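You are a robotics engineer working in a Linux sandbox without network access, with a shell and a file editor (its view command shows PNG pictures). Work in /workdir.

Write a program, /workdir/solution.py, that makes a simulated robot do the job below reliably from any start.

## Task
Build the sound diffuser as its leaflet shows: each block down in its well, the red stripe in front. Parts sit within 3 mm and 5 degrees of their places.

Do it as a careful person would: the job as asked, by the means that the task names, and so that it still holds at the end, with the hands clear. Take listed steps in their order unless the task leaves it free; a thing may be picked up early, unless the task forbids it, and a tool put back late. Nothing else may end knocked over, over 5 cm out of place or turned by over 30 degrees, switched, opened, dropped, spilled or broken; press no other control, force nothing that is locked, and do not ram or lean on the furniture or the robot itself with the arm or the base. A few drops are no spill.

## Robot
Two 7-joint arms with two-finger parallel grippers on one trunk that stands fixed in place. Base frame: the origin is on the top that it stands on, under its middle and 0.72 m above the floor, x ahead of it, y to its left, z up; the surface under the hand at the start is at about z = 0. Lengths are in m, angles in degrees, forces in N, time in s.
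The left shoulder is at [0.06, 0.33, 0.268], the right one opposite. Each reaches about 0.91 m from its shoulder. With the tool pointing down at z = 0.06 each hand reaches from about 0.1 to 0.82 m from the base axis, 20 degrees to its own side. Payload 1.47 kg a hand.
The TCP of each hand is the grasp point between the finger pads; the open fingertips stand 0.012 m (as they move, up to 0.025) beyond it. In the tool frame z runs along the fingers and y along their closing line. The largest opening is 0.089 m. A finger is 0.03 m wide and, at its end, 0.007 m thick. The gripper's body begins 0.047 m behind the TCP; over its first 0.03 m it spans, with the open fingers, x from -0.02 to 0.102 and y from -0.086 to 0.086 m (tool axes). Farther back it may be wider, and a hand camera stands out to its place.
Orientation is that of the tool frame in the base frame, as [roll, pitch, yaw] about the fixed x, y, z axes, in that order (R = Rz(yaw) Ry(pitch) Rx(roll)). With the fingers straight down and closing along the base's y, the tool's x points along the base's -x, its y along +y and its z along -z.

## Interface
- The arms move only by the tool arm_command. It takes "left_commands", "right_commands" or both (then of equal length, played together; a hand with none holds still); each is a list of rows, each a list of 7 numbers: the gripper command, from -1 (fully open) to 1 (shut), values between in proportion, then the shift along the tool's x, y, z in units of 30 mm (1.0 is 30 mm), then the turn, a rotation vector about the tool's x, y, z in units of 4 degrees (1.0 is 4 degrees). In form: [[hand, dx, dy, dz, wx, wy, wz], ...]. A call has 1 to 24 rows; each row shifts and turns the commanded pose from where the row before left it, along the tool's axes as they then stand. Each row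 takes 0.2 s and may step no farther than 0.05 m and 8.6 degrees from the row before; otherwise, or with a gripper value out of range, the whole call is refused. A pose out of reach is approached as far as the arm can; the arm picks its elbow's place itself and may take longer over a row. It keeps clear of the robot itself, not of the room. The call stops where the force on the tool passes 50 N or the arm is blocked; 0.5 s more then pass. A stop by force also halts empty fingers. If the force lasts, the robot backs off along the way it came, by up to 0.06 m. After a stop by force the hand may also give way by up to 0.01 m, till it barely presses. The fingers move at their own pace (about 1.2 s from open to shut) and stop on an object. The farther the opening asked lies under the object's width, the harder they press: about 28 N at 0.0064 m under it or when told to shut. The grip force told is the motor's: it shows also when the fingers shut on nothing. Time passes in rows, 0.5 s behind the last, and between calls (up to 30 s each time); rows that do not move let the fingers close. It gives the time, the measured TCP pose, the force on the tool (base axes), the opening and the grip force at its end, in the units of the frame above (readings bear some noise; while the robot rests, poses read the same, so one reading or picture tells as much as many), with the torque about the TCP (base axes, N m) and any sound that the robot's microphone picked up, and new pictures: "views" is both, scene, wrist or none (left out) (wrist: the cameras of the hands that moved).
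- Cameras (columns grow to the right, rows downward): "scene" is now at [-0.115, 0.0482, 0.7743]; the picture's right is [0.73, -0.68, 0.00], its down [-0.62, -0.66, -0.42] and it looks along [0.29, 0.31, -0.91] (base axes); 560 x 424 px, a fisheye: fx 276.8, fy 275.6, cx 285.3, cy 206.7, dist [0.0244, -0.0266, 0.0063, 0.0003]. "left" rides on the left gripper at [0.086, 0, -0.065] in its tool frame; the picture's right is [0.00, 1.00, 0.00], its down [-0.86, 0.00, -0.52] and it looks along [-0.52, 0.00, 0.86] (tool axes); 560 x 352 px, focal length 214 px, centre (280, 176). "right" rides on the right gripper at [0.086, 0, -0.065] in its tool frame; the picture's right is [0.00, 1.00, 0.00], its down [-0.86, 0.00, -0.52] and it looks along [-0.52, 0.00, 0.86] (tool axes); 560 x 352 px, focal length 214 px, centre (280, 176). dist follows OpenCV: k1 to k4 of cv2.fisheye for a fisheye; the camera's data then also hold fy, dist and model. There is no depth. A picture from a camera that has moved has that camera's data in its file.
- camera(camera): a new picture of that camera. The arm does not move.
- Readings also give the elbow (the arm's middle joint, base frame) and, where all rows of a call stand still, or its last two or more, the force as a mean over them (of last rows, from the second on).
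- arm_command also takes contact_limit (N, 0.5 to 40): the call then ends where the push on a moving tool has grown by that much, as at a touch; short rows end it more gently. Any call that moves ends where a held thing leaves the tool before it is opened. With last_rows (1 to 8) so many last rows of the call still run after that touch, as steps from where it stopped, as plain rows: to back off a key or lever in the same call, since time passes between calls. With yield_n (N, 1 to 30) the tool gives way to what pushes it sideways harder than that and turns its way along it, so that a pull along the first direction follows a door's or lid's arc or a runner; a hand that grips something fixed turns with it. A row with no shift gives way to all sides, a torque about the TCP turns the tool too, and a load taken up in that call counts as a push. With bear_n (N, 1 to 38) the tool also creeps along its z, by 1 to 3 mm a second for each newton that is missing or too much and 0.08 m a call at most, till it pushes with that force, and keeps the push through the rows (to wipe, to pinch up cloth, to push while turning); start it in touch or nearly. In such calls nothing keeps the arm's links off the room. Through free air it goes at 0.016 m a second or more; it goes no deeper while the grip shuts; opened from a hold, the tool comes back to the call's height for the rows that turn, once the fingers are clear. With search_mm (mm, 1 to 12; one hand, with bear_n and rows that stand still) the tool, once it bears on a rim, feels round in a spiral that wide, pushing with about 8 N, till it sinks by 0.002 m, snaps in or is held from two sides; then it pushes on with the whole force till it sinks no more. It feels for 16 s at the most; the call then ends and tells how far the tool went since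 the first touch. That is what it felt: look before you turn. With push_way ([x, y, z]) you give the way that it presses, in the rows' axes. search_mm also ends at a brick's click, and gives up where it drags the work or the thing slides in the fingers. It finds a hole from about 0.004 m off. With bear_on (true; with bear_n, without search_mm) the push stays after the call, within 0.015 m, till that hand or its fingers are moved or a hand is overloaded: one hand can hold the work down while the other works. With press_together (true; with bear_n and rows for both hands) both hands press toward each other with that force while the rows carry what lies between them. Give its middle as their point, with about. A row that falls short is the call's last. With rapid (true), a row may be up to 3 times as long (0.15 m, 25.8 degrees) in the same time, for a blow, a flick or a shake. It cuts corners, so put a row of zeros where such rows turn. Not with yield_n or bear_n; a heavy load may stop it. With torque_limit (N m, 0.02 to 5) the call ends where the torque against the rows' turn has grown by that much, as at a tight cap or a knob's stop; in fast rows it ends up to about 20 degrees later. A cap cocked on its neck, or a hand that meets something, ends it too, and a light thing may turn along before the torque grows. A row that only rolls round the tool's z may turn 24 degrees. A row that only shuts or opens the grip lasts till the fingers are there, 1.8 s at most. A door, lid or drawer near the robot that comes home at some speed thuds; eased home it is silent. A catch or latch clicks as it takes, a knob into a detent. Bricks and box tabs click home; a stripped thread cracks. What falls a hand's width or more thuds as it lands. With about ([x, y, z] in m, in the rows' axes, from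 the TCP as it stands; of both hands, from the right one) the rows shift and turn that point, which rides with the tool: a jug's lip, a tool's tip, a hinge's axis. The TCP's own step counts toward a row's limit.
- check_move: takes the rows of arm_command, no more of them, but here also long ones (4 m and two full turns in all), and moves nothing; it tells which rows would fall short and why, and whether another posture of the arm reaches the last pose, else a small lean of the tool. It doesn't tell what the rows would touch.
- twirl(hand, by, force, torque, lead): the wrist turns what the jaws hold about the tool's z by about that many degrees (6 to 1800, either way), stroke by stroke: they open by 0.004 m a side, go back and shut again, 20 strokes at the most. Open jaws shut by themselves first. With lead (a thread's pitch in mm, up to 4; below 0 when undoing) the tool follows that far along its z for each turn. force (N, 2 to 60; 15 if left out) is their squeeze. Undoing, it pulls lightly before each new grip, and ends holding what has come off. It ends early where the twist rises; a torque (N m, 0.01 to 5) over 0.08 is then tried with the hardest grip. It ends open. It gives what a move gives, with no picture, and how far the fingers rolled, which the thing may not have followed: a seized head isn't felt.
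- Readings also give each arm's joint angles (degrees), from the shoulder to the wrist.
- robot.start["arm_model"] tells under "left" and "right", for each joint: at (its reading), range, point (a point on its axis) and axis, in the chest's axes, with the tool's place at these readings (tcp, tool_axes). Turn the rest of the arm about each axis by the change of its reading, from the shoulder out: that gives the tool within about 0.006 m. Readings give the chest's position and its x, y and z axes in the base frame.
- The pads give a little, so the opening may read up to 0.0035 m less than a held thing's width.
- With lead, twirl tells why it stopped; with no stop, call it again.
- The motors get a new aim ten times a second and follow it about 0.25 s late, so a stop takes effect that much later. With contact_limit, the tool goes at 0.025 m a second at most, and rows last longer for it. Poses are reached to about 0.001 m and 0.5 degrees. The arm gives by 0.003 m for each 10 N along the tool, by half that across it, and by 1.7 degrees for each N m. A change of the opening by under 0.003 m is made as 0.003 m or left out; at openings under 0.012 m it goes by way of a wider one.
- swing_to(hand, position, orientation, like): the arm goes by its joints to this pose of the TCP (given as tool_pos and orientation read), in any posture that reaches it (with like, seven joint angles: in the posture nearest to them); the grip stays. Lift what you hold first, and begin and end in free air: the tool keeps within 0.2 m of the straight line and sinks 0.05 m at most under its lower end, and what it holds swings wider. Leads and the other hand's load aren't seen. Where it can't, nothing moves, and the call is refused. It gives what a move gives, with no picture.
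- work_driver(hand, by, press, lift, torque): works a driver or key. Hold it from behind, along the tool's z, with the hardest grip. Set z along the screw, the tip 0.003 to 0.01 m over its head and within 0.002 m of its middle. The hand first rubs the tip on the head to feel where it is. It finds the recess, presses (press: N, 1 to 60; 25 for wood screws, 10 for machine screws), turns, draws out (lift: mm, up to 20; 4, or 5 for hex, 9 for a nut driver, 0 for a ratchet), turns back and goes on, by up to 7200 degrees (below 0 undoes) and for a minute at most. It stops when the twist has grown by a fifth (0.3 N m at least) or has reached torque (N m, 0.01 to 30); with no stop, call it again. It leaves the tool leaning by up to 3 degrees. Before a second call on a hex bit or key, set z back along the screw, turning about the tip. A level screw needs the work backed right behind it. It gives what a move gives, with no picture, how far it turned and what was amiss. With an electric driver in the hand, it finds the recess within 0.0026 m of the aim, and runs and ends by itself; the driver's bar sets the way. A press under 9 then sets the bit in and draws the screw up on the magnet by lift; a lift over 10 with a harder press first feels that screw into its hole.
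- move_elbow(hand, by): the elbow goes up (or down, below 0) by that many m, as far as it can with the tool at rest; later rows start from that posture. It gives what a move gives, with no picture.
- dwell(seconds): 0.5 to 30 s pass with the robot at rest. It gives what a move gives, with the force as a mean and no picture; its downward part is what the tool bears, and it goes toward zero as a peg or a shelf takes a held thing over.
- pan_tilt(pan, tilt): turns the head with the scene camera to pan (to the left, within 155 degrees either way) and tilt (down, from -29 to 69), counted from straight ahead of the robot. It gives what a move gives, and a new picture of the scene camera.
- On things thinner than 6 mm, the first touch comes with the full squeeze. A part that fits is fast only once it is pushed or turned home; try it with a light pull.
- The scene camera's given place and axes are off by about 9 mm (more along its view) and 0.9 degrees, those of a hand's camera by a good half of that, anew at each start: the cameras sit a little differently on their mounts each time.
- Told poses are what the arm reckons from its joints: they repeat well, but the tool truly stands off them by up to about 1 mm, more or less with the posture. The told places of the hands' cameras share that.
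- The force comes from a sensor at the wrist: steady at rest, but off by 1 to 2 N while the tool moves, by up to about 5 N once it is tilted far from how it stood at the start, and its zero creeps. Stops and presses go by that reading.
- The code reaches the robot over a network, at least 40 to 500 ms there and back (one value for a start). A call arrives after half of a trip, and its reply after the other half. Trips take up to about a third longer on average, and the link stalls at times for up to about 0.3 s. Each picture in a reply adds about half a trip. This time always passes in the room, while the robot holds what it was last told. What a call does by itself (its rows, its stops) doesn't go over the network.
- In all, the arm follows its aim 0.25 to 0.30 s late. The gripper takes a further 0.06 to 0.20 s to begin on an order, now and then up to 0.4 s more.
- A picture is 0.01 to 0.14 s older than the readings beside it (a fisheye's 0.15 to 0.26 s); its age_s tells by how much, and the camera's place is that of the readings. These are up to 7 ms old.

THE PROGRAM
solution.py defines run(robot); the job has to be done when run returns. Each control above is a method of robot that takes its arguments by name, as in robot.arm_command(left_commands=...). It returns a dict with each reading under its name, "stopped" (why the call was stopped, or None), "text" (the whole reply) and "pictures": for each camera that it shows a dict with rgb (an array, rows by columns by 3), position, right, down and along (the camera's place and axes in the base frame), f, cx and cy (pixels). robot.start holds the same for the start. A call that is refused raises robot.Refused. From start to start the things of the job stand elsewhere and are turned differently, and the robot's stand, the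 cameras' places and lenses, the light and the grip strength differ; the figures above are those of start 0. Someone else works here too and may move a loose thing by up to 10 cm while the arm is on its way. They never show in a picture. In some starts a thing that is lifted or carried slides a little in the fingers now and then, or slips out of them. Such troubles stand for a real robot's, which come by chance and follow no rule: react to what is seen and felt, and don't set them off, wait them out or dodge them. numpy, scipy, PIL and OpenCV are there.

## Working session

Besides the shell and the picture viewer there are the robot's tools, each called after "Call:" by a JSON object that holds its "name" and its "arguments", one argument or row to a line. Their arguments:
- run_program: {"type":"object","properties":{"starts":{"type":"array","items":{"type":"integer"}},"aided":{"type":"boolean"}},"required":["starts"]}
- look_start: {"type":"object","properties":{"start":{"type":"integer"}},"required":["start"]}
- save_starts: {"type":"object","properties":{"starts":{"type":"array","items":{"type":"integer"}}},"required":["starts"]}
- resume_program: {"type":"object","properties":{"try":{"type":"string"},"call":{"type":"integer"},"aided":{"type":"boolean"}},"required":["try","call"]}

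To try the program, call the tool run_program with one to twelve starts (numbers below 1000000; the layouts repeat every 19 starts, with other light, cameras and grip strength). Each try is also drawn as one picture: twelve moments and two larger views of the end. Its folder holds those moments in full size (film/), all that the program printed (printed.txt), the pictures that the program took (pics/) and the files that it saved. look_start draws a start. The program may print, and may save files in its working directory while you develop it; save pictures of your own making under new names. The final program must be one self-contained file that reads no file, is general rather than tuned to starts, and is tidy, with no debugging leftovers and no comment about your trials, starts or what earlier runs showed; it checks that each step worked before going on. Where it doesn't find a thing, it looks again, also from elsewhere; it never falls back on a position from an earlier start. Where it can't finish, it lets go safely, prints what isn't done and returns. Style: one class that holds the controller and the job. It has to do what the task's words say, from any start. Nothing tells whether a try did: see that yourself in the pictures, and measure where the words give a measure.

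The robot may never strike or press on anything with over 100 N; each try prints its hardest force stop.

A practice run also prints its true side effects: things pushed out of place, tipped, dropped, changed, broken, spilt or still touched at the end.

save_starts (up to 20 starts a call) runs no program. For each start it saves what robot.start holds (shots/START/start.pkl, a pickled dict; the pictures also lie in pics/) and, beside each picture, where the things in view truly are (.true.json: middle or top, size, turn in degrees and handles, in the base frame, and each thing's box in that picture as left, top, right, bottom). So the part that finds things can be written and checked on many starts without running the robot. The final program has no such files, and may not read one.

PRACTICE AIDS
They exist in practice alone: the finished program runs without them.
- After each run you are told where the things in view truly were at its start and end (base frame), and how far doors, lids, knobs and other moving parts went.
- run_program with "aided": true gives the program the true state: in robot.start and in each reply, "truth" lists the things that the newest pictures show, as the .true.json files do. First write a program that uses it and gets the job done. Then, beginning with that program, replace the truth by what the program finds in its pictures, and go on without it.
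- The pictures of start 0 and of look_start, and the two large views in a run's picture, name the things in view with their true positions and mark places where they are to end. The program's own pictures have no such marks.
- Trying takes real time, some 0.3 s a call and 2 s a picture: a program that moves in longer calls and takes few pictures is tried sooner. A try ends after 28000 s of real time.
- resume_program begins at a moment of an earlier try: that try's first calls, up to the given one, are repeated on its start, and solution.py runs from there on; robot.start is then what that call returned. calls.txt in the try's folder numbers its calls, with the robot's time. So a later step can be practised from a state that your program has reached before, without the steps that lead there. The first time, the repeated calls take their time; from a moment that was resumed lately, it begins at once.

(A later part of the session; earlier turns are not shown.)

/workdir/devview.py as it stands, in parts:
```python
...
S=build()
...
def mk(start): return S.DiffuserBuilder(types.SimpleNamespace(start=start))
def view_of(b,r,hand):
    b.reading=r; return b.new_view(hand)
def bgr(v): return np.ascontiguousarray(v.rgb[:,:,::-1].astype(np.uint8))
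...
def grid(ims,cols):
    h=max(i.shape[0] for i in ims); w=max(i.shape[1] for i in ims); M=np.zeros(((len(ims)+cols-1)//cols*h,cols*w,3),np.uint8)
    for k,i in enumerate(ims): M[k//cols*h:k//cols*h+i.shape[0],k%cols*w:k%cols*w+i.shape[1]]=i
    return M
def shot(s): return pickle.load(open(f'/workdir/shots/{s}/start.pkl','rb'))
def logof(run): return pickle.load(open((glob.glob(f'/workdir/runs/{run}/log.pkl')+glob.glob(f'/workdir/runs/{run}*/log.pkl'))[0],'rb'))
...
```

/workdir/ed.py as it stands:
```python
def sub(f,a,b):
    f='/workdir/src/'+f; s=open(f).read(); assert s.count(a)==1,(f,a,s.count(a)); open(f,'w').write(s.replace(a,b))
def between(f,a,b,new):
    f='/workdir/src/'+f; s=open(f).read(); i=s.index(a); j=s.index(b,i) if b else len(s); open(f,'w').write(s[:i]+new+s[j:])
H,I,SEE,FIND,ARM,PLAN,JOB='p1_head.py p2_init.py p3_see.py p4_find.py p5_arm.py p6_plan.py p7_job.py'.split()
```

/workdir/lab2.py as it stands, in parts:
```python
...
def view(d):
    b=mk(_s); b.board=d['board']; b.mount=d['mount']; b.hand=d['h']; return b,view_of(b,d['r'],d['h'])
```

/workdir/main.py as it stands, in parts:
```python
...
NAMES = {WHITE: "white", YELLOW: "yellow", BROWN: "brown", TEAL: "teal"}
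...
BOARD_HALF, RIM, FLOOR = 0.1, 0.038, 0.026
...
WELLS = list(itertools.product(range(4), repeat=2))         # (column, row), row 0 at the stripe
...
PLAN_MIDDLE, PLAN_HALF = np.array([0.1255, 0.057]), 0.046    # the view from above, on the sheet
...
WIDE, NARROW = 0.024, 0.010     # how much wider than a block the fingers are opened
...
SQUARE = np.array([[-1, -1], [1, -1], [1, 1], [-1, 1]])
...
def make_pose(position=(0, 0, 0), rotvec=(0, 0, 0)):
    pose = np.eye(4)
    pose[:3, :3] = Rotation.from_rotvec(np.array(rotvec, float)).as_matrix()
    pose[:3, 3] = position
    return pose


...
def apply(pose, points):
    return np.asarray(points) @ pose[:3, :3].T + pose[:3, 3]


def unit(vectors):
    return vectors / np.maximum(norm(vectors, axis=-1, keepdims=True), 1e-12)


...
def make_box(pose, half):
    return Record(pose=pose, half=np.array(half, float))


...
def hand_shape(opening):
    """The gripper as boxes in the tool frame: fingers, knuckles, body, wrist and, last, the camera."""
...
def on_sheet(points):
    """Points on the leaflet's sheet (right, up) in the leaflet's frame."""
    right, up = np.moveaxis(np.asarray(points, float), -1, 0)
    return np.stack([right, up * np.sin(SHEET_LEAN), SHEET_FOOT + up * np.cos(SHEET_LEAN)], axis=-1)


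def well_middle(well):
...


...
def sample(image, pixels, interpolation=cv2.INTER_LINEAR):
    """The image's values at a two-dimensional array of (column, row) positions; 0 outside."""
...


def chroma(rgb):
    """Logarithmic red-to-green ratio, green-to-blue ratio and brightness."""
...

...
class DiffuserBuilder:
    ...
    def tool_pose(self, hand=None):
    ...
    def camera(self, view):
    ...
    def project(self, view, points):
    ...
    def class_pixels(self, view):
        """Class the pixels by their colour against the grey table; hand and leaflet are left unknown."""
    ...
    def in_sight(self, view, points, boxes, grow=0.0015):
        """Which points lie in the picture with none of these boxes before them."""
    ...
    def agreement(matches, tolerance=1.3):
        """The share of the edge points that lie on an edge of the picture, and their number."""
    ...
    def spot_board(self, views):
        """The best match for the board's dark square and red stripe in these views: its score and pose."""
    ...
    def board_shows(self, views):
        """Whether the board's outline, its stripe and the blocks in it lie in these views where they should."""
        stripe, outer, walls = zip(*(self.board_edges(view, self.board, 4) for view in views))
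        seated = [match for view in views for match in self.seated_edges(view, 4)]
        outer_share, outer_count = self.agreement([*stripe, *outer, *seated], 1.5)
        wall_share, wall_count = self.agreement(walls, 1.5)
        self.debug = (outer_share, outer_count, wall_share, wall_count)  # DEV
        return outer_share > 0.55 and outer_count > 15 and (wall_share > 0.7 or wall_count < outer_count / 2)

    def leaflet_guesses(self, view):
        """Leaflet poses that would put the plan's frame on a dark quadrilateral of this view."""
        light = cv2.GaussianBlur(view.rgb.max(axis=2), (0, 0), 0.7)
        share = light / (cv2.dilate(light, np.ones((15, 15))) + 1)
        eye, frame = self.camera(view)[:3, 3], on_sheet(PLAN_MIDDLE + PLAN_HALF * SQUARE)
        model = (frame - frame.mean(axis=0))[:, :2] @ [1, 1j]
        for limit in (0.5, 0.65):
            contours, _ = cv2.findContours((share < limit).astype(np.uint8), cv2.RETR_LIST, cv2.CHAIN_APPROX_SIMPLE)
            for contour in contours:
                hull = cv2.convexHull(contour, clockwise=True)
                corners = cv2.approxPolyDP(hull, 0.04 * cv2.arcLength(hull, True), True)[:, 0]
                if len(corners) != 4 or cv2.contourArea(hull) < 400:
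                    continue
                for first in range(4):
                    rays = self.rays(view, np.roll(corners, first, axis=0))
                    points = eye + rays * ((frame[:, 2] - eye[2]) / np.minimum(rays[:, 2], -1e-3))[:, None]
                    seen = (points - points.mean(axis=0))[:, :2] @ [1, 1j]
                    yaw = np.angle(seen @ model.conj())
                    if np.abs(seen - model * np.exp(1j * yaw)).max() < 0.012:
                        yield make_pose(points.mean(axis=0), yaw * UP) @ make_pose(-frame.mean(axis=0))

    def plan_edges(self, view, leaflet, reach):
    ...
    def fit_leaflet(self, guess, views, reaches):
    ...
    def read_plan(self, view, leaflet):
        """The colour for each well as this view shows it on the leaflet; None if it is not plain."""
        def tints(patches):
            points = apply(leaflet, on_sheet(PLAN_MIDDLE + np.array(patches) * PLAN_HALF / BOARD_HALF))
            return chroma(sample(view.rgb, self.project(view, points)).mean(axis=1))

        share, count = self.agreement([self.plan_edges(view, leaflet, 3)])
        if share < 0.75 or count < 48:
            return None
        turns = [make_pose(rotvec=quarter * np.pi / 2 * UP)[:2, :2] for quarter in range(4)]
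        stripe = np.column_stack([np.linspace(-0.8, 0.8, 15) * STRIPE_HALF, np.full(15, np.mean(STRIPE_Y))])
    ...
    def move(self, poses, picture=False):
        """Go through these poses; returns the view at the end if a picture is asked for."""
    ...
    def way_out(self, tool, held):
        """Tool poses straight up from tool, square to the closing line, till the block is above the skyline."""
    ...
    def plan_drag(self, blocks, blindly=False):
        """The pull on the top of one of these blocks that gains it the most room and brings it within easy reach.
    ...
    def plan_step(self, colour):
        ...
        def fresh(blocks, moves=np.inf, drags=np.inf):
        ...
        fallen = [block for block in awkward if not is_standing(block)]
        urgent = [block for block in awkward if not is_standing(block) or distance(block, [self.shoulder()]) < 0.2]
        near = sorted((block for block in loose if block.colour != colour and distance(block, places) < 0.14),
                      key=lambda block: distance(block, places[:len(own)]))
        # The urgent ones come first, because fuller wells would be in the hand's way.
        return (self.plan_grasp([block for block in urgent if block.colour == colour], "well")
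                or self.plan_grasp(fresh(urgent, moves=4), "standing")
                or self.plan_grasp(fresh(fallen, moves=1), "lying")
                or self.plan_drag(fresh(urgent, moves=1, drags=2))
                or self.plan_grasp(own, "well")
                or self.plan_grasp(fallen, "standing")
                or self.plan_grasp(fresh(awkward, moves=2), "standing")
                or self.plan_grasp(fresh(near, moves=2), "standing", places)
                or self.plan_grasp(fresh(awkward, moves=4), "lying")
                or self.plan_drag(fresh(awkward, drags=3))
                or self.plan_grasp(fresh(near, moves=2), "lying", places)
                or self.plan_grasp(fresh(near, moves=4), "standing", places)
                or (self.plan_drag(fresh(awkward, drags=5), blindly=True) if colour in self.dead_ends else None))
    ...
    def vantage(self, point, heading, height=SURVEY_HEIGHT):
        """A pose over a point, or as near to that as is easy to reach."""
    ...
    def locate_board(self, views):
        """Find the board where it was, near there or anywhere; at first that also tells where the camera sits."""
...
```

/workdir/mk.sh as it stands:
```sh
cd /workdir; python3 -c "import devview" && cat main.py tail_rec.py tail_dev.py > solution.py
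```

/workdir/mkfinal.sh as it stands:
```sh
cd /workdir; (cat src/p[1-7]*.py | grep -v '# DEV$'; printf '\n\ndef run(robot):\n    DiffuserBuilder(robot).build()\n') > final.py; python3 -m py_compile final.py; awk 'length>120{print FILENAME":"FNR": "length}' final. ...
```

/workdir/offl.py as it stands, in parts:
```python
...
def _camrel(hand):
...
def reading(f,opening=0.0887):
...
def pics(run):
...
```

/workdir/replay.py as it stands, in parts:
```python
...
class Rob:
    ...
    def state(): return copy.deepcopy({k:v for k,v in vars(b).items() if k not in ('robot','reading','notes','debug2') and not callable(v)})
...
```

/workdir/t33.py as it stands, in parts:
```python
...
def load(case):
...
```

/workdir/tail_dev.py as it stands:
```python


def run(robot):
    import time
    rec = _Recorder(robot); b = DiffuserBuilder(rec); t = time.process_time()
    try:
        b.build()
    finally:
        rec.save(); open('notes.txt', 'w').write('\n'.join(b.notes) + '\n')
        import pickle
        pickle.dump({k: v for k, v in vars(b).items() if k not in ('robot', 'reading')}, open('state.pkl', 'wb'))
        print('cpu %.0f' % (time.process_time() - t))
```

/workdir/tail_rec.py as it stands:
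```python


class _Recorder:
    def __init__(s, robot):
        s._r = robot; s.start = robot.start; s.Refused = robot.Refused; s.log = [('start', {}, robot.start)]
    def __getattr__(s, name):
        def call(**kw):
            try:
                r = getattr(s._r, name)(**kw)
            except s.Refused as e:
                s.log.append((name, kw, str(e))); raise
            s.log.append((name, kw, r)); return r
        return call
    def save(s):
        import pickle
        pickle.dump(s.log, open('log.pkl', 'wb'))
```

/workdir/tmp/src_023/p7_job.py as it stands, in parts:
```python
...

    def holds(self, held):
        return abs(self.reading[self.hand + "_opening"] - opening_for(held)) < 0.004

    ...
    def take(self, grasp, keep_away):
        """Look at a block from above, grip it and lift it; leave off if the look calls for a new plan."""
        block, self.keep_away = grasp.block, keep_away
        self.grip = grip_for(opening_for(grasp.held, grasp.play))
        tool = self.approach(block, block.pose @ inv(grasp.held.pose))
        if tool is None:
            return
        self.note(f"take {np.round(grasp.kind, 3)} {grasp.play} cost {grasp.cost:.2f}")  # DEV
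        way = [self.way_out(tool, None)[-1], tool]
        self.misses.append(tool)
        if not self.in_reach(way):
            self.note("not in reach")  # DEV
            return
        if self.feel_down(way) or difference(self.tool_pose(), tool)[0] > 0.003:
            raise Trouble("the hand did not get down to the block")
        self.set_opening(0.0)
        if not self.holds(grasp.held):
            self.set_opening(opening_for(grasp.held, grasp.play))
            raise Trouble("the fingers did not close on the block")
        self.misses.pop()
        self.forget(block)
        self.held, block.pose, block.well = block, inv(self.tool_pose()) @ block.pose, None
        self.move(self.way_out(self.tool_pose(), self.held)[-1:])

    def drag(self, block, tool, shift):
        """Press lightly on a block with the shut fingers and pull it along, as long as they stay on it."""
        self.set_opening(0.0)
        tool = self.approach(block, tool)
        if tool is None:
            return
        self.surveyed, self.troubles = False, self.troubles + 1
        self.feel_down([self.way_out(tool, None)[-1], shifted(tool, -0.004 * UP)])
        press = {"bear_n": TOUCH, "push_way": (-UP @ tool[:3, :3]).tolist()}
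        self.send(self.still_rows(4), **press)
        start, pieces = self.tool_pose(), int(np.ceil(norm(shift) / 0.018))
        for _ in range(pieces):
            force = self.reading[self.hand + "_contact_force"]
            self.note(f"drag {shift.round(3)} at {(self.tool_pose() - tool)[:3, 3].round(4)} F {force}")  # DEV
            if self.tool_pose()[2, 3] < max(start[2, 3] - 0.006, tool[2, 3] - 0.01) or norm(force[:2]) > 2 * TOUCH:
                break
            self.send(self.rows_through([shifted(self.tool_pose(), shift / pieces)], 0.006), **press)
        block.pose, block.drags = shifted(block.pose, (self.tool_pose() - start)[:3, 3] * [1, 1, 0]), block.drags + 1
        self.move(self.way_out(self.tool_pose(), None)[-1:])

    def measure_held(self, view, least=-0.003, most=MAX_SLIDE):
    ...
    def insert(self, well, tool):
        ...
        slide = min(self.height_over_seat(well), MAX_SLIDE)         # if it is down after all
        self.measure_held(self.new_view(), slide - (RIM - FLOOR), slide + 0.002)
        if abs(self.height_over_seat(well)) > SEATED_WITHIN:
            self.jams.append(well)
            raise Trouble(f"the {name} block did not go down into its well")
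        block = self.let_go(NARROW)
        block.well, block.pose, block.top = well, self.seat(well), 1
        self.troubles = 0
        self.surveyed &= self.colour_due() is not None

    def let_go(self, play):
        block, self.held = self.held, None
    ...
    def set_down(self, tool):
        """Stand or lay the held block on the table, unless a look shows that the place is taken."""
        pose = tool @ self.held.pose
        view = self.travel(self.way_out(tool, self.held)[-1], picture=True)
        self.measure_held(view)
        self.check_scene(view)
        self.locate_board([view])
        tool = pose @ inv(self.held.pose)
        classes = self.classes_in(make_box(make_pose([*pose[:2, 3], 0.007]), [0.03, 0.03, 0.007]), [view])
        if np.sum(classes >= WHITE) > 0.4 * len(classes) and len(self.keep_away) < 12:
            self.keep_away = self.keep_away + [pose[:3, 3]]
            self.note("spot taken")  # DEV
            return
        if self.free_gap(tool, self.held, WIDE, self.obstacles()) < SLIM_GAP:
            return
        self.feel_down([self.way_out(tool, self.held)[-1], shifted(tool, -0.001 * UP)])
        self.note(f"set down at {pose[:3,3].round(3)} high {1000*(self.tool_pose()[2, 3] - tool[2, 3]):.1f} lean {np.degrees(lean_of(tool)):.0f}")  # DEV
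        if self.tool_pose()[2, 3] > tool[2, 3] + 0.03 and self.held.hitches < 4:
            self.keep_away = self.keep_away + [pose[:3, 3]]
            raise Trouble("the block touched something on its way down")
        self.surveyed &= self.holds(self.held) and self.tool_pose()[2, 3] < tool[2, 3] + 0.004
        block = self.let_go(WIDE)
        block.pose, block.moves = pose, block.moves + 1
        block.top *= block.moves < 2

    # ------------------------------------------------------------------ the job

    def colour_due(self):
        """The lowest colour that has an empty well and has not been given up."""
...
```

View /workdir/tmp.png

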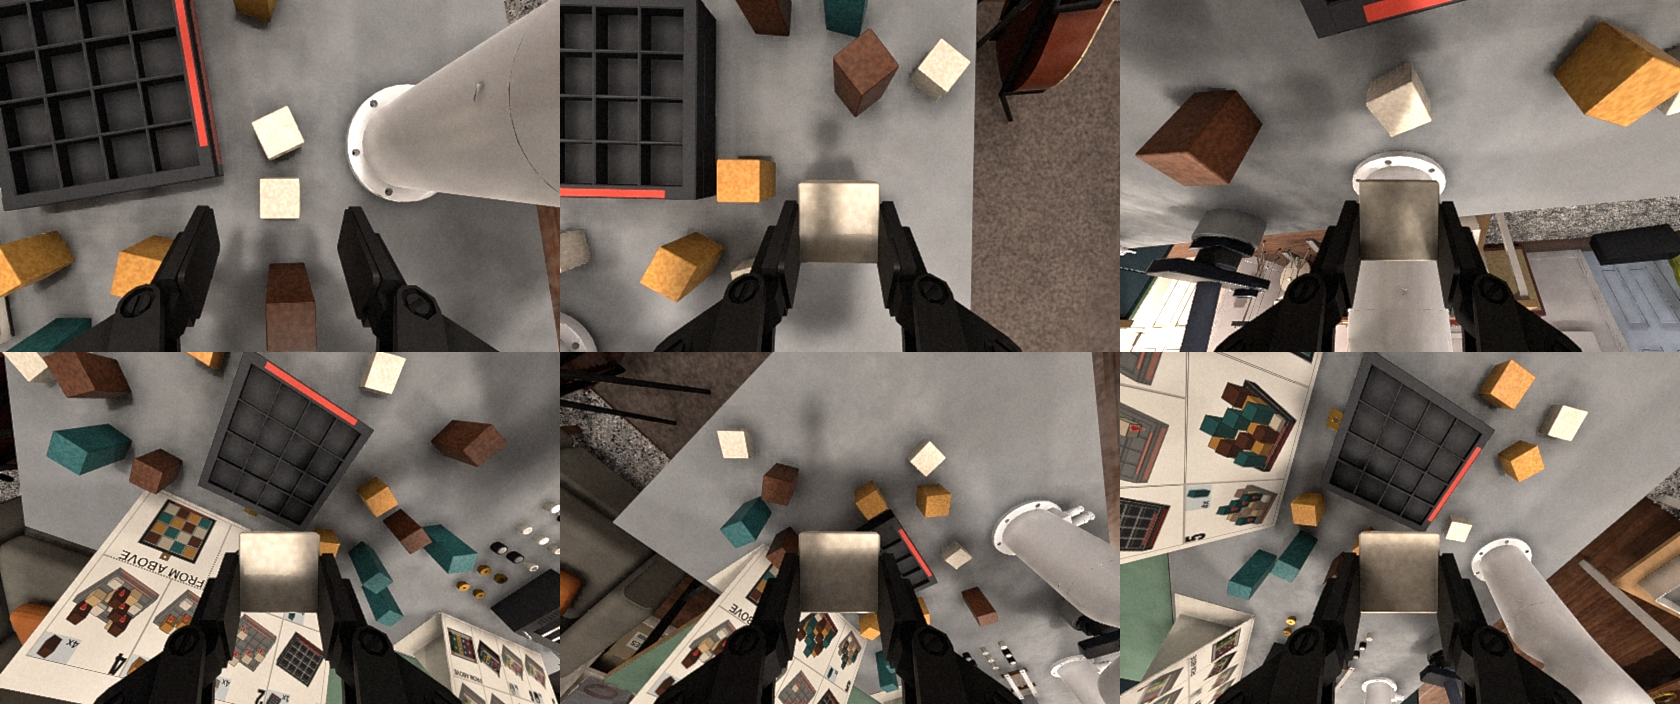

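```bash
cd /workdir; cat > t40.py <<'EOF'
from offl import *
import sys
def why(b,v):
    out=[]
    for g in b.leaflet_guesses(v):
        p=b.fit_leaflet(g,[v],(5,4,3,2)); sh,n=b.agreement([b.plan_edges(v,p,3)]); out.append((round(float(sh),2),n,bool(b.read_plan(v,p))))
    return max(out,key=lambda o:(o[2],o[0])) if out else None
for d in sorted(glob.glob('runs/023*')+glob.glob('runs/017*')+glob.glob('runs/016*')+glob.glob('runs/018*')):
    F=[f for f in sorted(glob.glob(d+'/pics/*.png')) if '/000' not in f][:6]; b=mk(shot(0)); R=[reading(f) for f in F]; b.hand=R[0][1]
    V=[view_of(b,r,h) for r,h in R]; b.board=b.spot_board(V)[1]; b.locate_board(V)
    print(d[5:],b.hand[0],[why(b,v) for v in V])
EOF
python3 t40.py | tr -d ' ' | sed 's/None/-/g;s/True/T/g;s/False/F/g'; python3 - <<'EOF'
from offl import *
F=pics('023_start1004')[:6]; G=pics('023_start1002')
cv2.imwrite('tmp.png',grid([cv2.imread(f) for f in F],3))
print(len(G))
EOF
```

```text
016_start0l[-,(1.0,48,T),(1.0,48,T),(1.0,48,T),(0.77,35,F),-]
016_start12r[-,-,-,-,(1.0,43,F),-]
016_start16r[(1.0,48,T),-,-,-,(0.58,19,F),(1.0,48,T)]
016_start5l[-,-,(1.0,47,F),(1.0,48,T),-,(1.0,43,F)]
016_start6r[-,-,-,-,(0.54,48,F),-]
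016_start9l[-,(1.0,48,T),-,(1.0,46,F),-,-]
017_start1l[-,(1.0,48,T),(1.0,48,T),(1.0,48,T),(0.73,30,F),-]
017_start2l[-,(1.0,48,T),(1.0,48,T),(1.0,48,T),(0.86,28,F),(1.0,48,T)]
017_start3l[-,(1.0,48,T),(1.0,48,T),(1.0,48,T),(0.77,31,F),-]
017_start5l[-,(1.0,42,F),(1.0,48,T),(1.0,47,F),-,(1.0,42,F)]
018_start10l[-,(1.0,48,T),(1.0,48,T),(1.0,48,T),(0.67,33,F),(1.0,48,T)]
018_start11l[-,(1.0,48,T),(1.0,48,T),(1.0,48,T),(0.79,29,F),-]
018_start4l[-,(1.0,48,T),(1.0,48,T),(1.0,48,T),(0.58,48,F),-]
018_start7r[(1.0,48,T),-,-,(1.0,46,F),-,(1.0,48,T)]
018_start8l[-,-,(1.0,48,T),(1.0,48,T),(0.57,46,F),-]
023_start1000r[-,-,(0.67,48,F),-,(1.0,48,T),-]
023_start1001l[-,(1.0,48,T),(1.0,48,T),(1.0,48,T),(0.71,31,F),(1.0,48,T)]
023_start1002l[-,-,(1.0,48,T),(1.0,48,T),(0.64,33,F),(1.0,48,T)]
023_start1003l[-,(1.0,39,F),(1.0,48,T),(1.0,48,T),-,(1.0,48,T)]
023_start1004r[-,-,-,-,(1.0,42,F),(0.37,43,F)]
023_start1005l[-,(1.0,47,F),(1.0,48,T),(1.0,48,T),(0.67,33,F),(1.0,48,T)]
023_start1006l[-,(1.0,47,F),(1.0,48,T),(1.0,48,T),(0.56,48,F),-]
023_start1007l[-,(1.0,48,T),(1.0,48,T),(1.0,48,T),(0.69,48,F),(1.0,48,T)]
023_start1008l[-,(1.0,48,T),(1.0,48,T),(1.0,48,T),(0.65,31,F),-]
023_start1009l[-,-,(1.0,48,T),(1.0,48,T),(0.89,27,F),-]
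97
```

View /workdir/tmp.png

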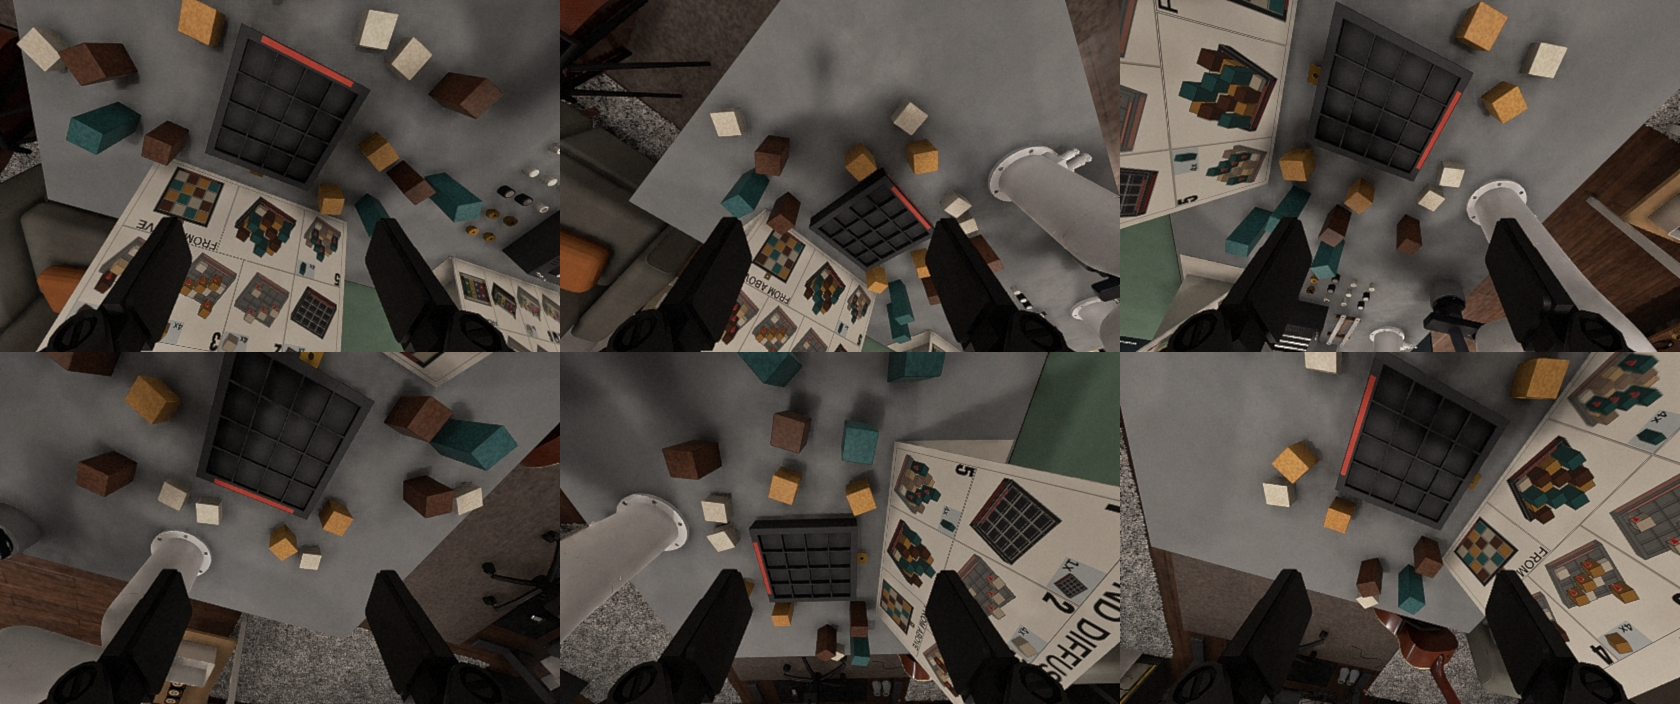

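```bash
cd /workdir; python3 - <<'EOF'
from offl import *
ims=[]
for run,k,(x,y) in [('023_start1004',0,(190,195)),('023_start1004',5,(365,195)),('023_start1004',1,(220,255))]:
    r,h=reading(pics(run)[k]); b=mk(shot(0)); b.hand=h; v=view_of(b,r,h)
    light=cv2.GaussianBlur(v.rgb.max(axis=2),(0,0),0.7); share=light/(cv2.dilate(light,np.ones((15,15)))+1)
    cut=lambda im:cv2.resize(im[y-55:y+55,x-55:x+55],None,fx=3,fy=3,interpolation=cv2.INTER_NEAREST)
    ims+=[cut(np.clip(bgr(v)*1.6,0,255).astype(np.uint8))]+[cut(np.dstack([(share>=l).astype(np.uint8)*255]*3)) for l in (0.5,0.65,0.8)]
cv2.imwrite('tmp.png',grid(ims,4))
EOF
```

```text
(no output)
```

View /workdir/tmp.png

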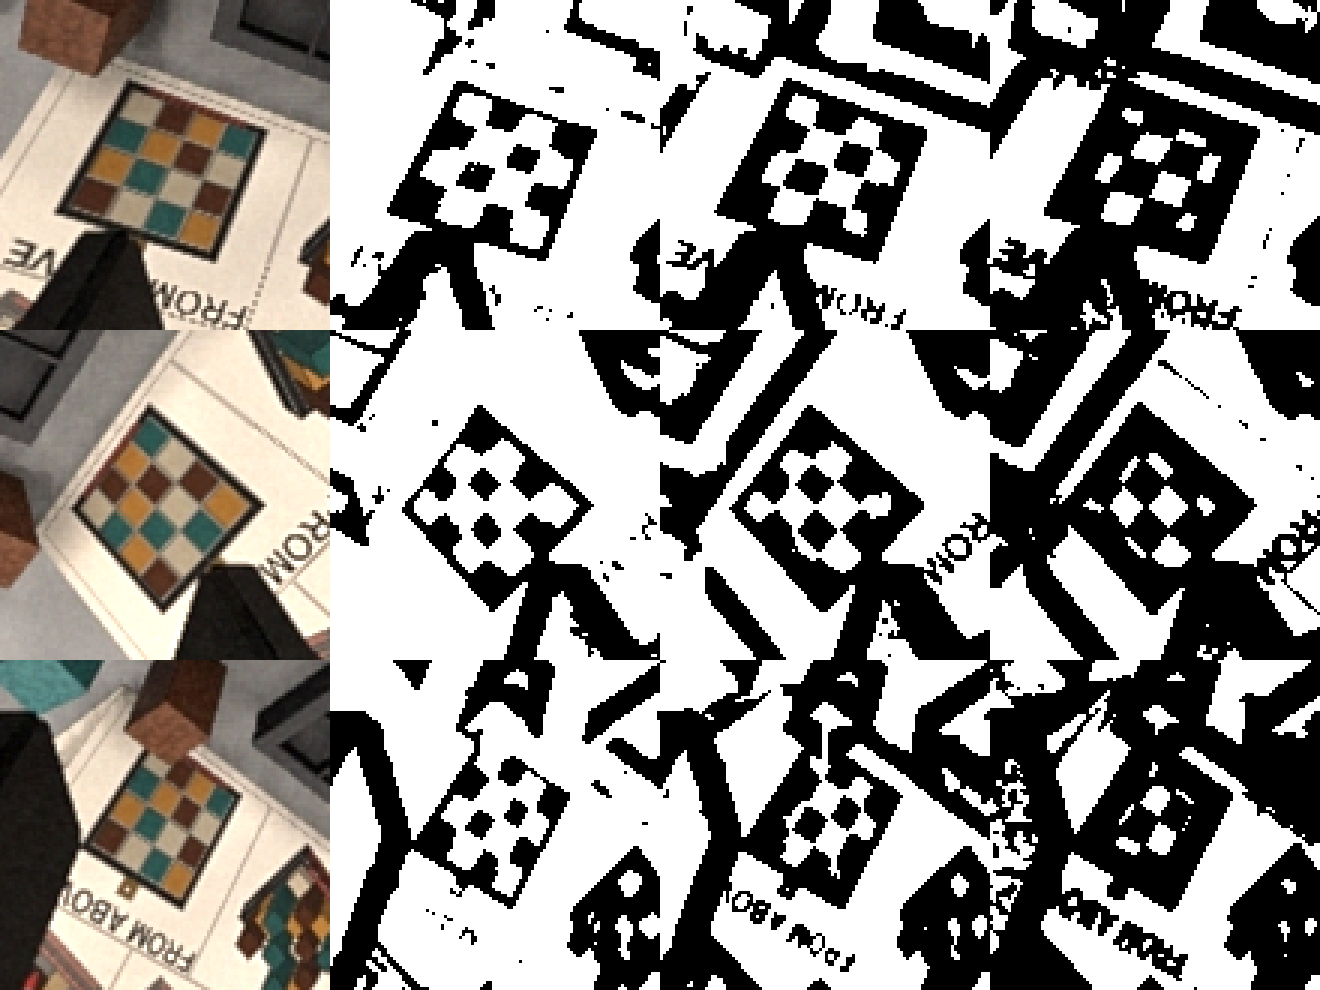

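```bash
cd /workdir; python3 - <<'EOF'
from ed import *
sub(FIND,'''            contours, _ = cv2.findContours((share < limit).astype(np.uint8), cv2.RETR_LIST, cv2.CHAIN_APPROX_SIMPLE)
            for contour in contours:
''','''            for contour in cv2.findContours((share < limit) & view.clear, cv2.RETR_LIST, cv2.CHAIN_APPROX_SIMPLE)[0]:
''')
sub(FIND,'''        def tints(patches):
            points = apply(leaflet, on_sheet(PLAN_MIDDLE + np.array(patches) * PLAN_HALF / BOARD_HALF))
            return chroma(sample(view.rgb, self.project(view, points)).mean(axis=1))

        share, count = self.agreement([self.plan_edges(view, leaflet, 3)])
        if share < 0.75 or count < 48:
            return None
''','''        def pixels(patches):
            on_plan = PLAN_MIDDLE + np.array(patches) * PLAN_HALF / BOARD_HALF
            return self.project(view, apply(leaflet, on_sheet(on_plan)))

        def tints(patches):
            return chroma(sample(view.rgb, pixels(patches)).mean(axis=1))

        share, count = self.agreement([self.plan_edges(view, leaflet, 3)])
        cells = pixels([well_middle(well) + 0.007 * SQUARE for well in WELLS])
        if share < 0.75 or count < 36 or not sample(view.clear, cells, cv2.INTER_NEAREST).all():
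            return None
''')
EOF
cat >> t40.py <<'EOF'
    P=[b.read_plan(v,b.fit_leaflet(g,[v],(5,4,3,2))) for v in V for g in b.leaflet_guesses(v)]; P={''.join(S.NAMES[p[w]][0] for w in S.WELLS) for p in P if p}
    if P!={'twbyybwtbytwwtyb'}: print('   PLANS',P)
EOF
python3 t40.py | tr -d ' ' | sed 's/None/-/g;s/True/T/g;s/False/F/g' | grep "r\[\|PLANS"; python3 - <<'EOF'
from offl import *
G=pics('023_start1002'); C={int(l.split()[0]):l.split()[1] for l in open('runs/023_start1002/calls.txt')}
ims=[]
for f in G[18:54]:
    im=cv2.resize(cv2.imread(f),None,fx=.5,fy=.5,interpolation=cv2.INTER_AREA); n=int(os.path.basename(f)[:3]); cv2.putText(im,f'{n} {C[n]}',(3,14),0,.5,(0,255,0)); ims.append(im)
cv2.imwrite('tmp.png',grid(ims,6))
EOF
```

```text
016_start12r[-,-,-,-,(1.0,43,F),-]
PLANSset()
016_start16r[(1.0,48,T),-,-,-,-,(1.0,48,T)]
016_start6r[(1.0,36,F),-,-,-,(0.54,48,F),-]
PLANSset()
018_start7r[(1.0,48,T),-,-,(1.0,46,T),-,(1.0,48,T)]
023_start1000r[-,-,(0.67,48,F),-,(1.0,48,T),-]
023_start1004r[-,-,-,-,(1.0,42,T),-]
```

View /workdir/tmp.png

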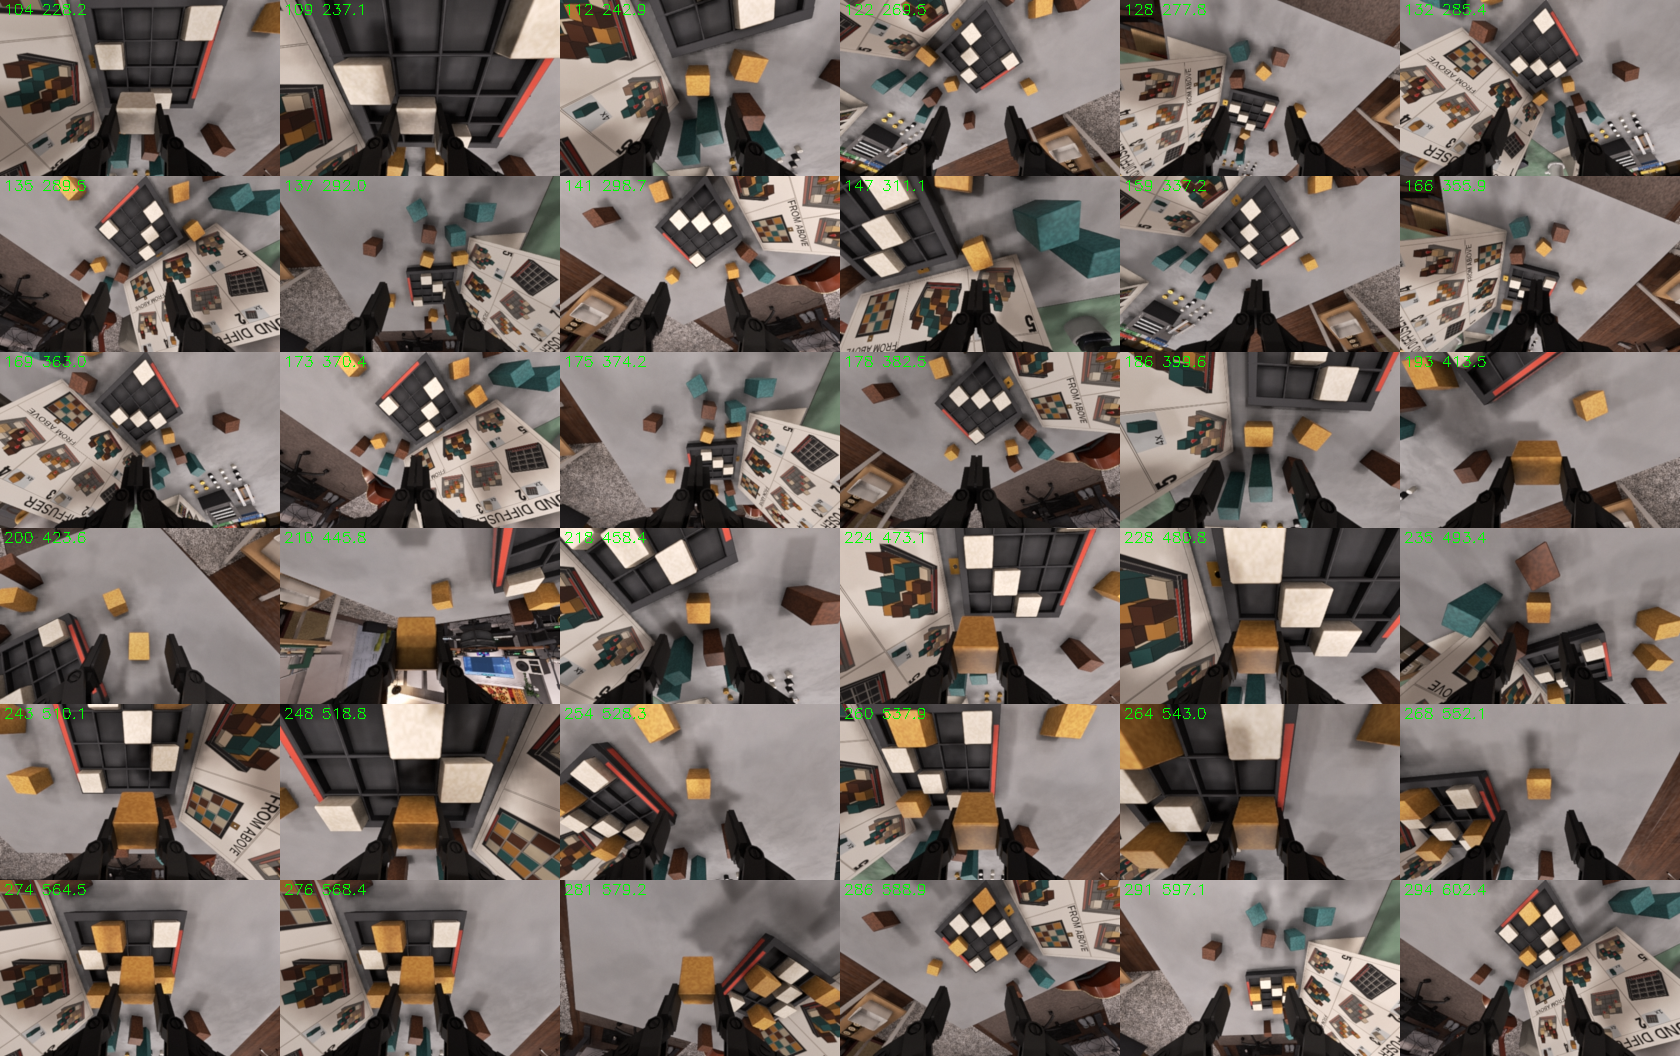

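```bash
cd /workdir; sed -i 's/b.locate_board(V)$/b.locate_board(V); [b.class_pixels(v) for v in V]/' t40.py; python3 t40.py | tr -d ' ' | sed 's/None/-/g;s/True/T/g;s/False/F/g' | grep "r\[\|PLANS"; python3 - <<'EOF'
from offl import *
ims=[]
for run,k in [('023_start1004',0),('023_start1004',5),('016_start12',0),('016_start12',5),('016_start6',0),('016_start6',5)]:
    F=pics(run)[:6]; b=mk(shot(0)); R=[reading(f) for f in F]; b.hand=R[0][1]
    V=[view_of(b,r,h) for r,h in R]; b.board=b.spot_board(V)[1]; b.locate_board(V); v=V[k]; b.class_pixels(v)
    light=cv2.GaussianBlur(v.rgb.max(axis=2),(0,0),0.7); share=light/(cv2.dilate(light,np.ones((15,15)))+1)
    im=np.clip(bgr(v)*1.5,0,255).astype(np.uint8); im[(share<0.5)&(v.clear>0)]=(255,0,0); im[v.clear==0,1]=140; ims.append(im[100:])
cv2.imwrite('tmp.png',grid(ims,3))
EOF
```

```text
016_start12r[-,-,-,-,(1.0,42,F),-]
PLANSset()
016_start16r[(1.0,48,T),-,-,-,-,-]
016_start6r[-,-,-,-,(0.54,48,F),-]
PLANSset()
018_start7r[(1.0,48,T),-,-,(1.0,46,T),-,(1.0,48,T)]
023_start1000r[-,-,(0.67,48,F),-,-,-]
PLANSset()
023_start1004r[-,-,-,-,(1.0,42,T),-]
```

View /workdir/tmp.png

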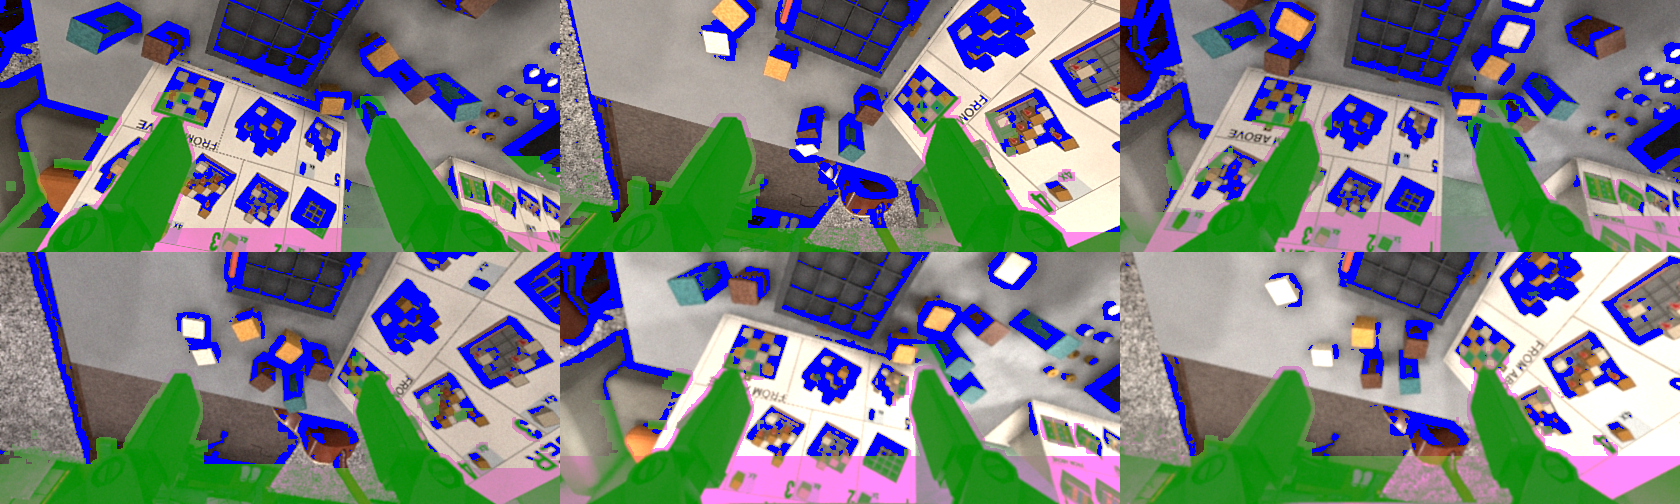

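```bash
cd /workdir; python3 - <<'EOF'
from ed import *
sub(FIND,'''            for contour in cv2.findContours((share < limit) & view.clear, cv2.RETR_LIST, cv2.CHAIN_APPROX_SIMPLE)[0]:
''','''            contours, _ = cv2.findContours((share < limit).astype(np.uint8), cv2.RETR_LIST, cv2.CHAIN_APPROX_SIMPLE)
            for contour in contours:
''')
EOF
python3 - <<'EOF'
from offl import *
from offl import _camrel
import types
for d in ['016_start12','016_start16','016_start6','018_start7','029_start1004','016_start9','021_start15','021_start10']:
    L=logof(d); st=pickle.load(open(f'runs/{d}/state.pkl','rb')); b=mk(L[0][2]); vars(b).update(st); row=''
    for n in range(1,25):
        bearing,spread,heading=(n*np.array([0.382,0.755,0.570]))%1
        p=S.apply(b.board@S.make_pose(rotvec=2*np.pi*bearing*S.UP),[0.1+0.22*spread,0,0]); tool=b.vantage(p,300*heading-150)
        v=types.SimpleNamespace(told=tool@_camrel(b.hand),f=214,centre=np.array([280,176]),rgb=np.zeros((352,560,3)))
        P=S.apply(b.leaflet,S.on_sheet(S.PLAN_MIDDLE+S.PLAN_HALF*1.1*np.mgrid[-1:1.1:.5,-1:1.1:.5].reshape(2,-1).T)); nrm=b.leaflet[:3,:3]@[0,-np.cos(S.SHEET_LEAN),np.sin(S.SHEET_LEAN)]
        eye=b.camera(v)[:3,3]; px=b.project(v,S.apply(b.leaflet,S.on_sheet(S.PLAN_MIDDLE+S.PLAN_HALF*S.SQUARE))); area=cv2.contourArea(px.astype(np.float32))
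        ok=b.in_sight(v,P,[S.make_box(tool@q.pose,q.half) for q in S.hand_shape(0.0887)[:-1]],0.003).all() and S.unit(eye-P[12])@nrm>0.35 and area>700
        row+='X' if ok else '.'
    print(d,b.hand,row,[l for l in open(f'runs/{d}/notes.txt') if 'survey' in l][0].strip()[:40])
EOF
```

```text
016_start12 right .XX...X.....X..X..X...XX [56] survey  views 10 count 16
016_start16 right .XX...X...X.X..X..X...XX [40] survey  views 8 count 16
016_start6 right ..X...X...X.X..X..X....X [91] survey  views 15 count 16
018_start7 right ..X........XXX.XX.X....X [62] survey  views 8 count 16
029_start1004 right .XX...X...X....X..X...XX [122] survey  views 15 count 16
016_start9 left .X...X......X.X.XX.X..X. [42] survey  views 8 count 16
021_start15 left X.X..X.XXXX....X.XXX.X.X [50] survey  views 8 count 16
021_start10 left .X.X.XX.....X.XX...X.... [54] survey  views 8 count 16
```

```bash
cd /workdir; python3 - <<'EOF'
from ed import *
sub(FIND,'''        return outer_share > 0.55 and outer_count > 15 and (wall_share > 0.7 or wall_count < outer_count / 2)
''','''        if wall_count < outer_count / 2:
            return outer_count > 15 and outer_share > 0.55
        return outer_count > 15 and wall_share > 0.7 and outer_share > (0.4 if wall_share > 0.9 else 0.55)
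''')
sub(PLAN,'''                or self.plan_drag(fresh(urgent, moves=1, drags=2))
''','''                or self.plan_drag(fresh(fallen, moves=1, drags=2))
''')
sub(JOB,'''    def holds(self, held):
''','''    def lift(self):
        self.move(self.way_out(self.tool_pose(), self.held)[-1:])

    def holds(self, held):
''')
sub(JOB,'''        self.held, block.pose, block.well = block, inv(self.tool_pose()) @ block.pose, None
        self.move(self.way_out(self.tool_pose(), self.held)[-1:])
''','''        self.held, block.pose, block.well = block, inv(self.tool_pose()) @ block.pose, None
        self.lift()
''')
sub(JOB,'''        self.move(self.way_out(self.tool_pose(), None)[-1:])
''','''        self.lift()
''')
sub(JOB,'''            self.move(self.way_out(self.tool_pose(), self.held)[-1:])

    def work''','''            self.lift()

    def work''')
sub(JOB,'''        self.surveyed &= self.colour_due() is not None
''','''        self.surveyed &= self.colour_due() is not None
        self.lift()
''')
sub(JOB,'''        block.top *= block.moves < 2
''','''        block.top *= block.moves < 2
        self.lift()
''')
sub(JOB,'''        self.let_go(WIDE)
        self.surveyed = False
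''','''        self.let_go(WIDE)
        self.surveyed = False
        self.lift()
''')
EOF
grep -n "def drag" -A8 src/p7_job.py; grep -n "def let_go" -A8 src/p7_job.py; python3 - <<'EOF'
from devview import *
for run,t0 in (('029_start1007',147),('021_start14',77)):
    L=logof(run); R=[r for n,k,r in L if isinstance(r,dict) and r.get('pictures') and 'truth' in r]
    A={(t['name'][:5],*np.round(t['centre'],3).tolist()) for r in R if t0-25<r['time_s']<t0 for t in r['truth']}; B={(t['name'][:5],*np.round(t['centre'],3).tolist()) for r in R if t0<r['time_s']<t0+30 for t in r['truth']}
    print(run,'before',A-B,'after',B-A)
    r=[r for n,k,r in L if isinstance(r,dict) and r.get('stopped') and abs(r['time_s']-t0)<2][0]; print(r['stopped'][:110],r['left_tool_pos'],r['left_orientation'],r['left_opening'],r['left_contact_force'])
EOF
grep -B3 "TROUBLE" runs/029_start1007/notes.txt
```

```text
202:    def drag(self, block, tool, shift):
203-        """Press lightly on a block with the shut fingers and pull it along, as long as they stay on it."""
204-        self.set_opening(0.0)
205-        tool = self.approach(block, tool)
206-        if tool is None:
207-            return
208-        self.surveyed, self.troubles = False, self.troubles + 1
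209-        self.feel_down([self.way_out(tool, None)[-1], shifted(tool, -0.004 * UP)])
210-        press = {"bear_n": TOUCH, "push_way": (-UP @ tool[:3, :3]).tolist()}
291:    def let_go(self, play):
292-        block, self.held = self.held, None
293-        opening, block.pose, block.hitches = opening_for(block, play), self.tool_pose() @ block.pose, 0
294-        self.blocks.append(block)
295-        self.set_opening(opening)
296-        return block
297-
298-    def set_down(self, tool):
299-        """Stand or lay the held block on the table, unless a look shows that the place is taken."""
029_start1007 before {('white', 0.655, 0.55, 0.015)} after {('white', 0.627, 0.497, 0.015)}
stopped in row 7 (left hand): the force on the tool changed by as much as was asked; the commanded pose now li [0.6568, 0.5521, 0.0509] [-179.7, 0.2, -53.0] 0.064 [0.4, 0.4, 0.9]
021_start14 before {('white', 0.558, 0.143, 0.015)} after {('white', 0.56, 0.083, 0.015), ('white', 0.604, 0.685, 0.015)}
stopped in row 6 (left hand): the force on the tool changed by as much as was asked; the commanded pose now li [0.56, 0.1415, 0.0446] [-179.8, 6.9, -21.7] 0.0499 [0.2, -0.3, 0.7]
[139] swing [-25  34   9  84  -6  62 -56] [-19  34   1  85  -1  61 -59] 1.3 s None
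[142] approach white at [0.656  0.5514 0.015 ] moved 0.8 lean 0 heading -73
[142] take [-0.     0.     1.     0.     0.014  0.   ] 0.024 cost -0.82
[147] TROUBLE the hand did not get down to the block
```

```bash
cd /workdir; bash mk.sh; bash mkfinal.sh 2>&1 | grep -v pyflakes; python3 unused.py
```

```text
unused method __init__
unused func run
undefined set()
```

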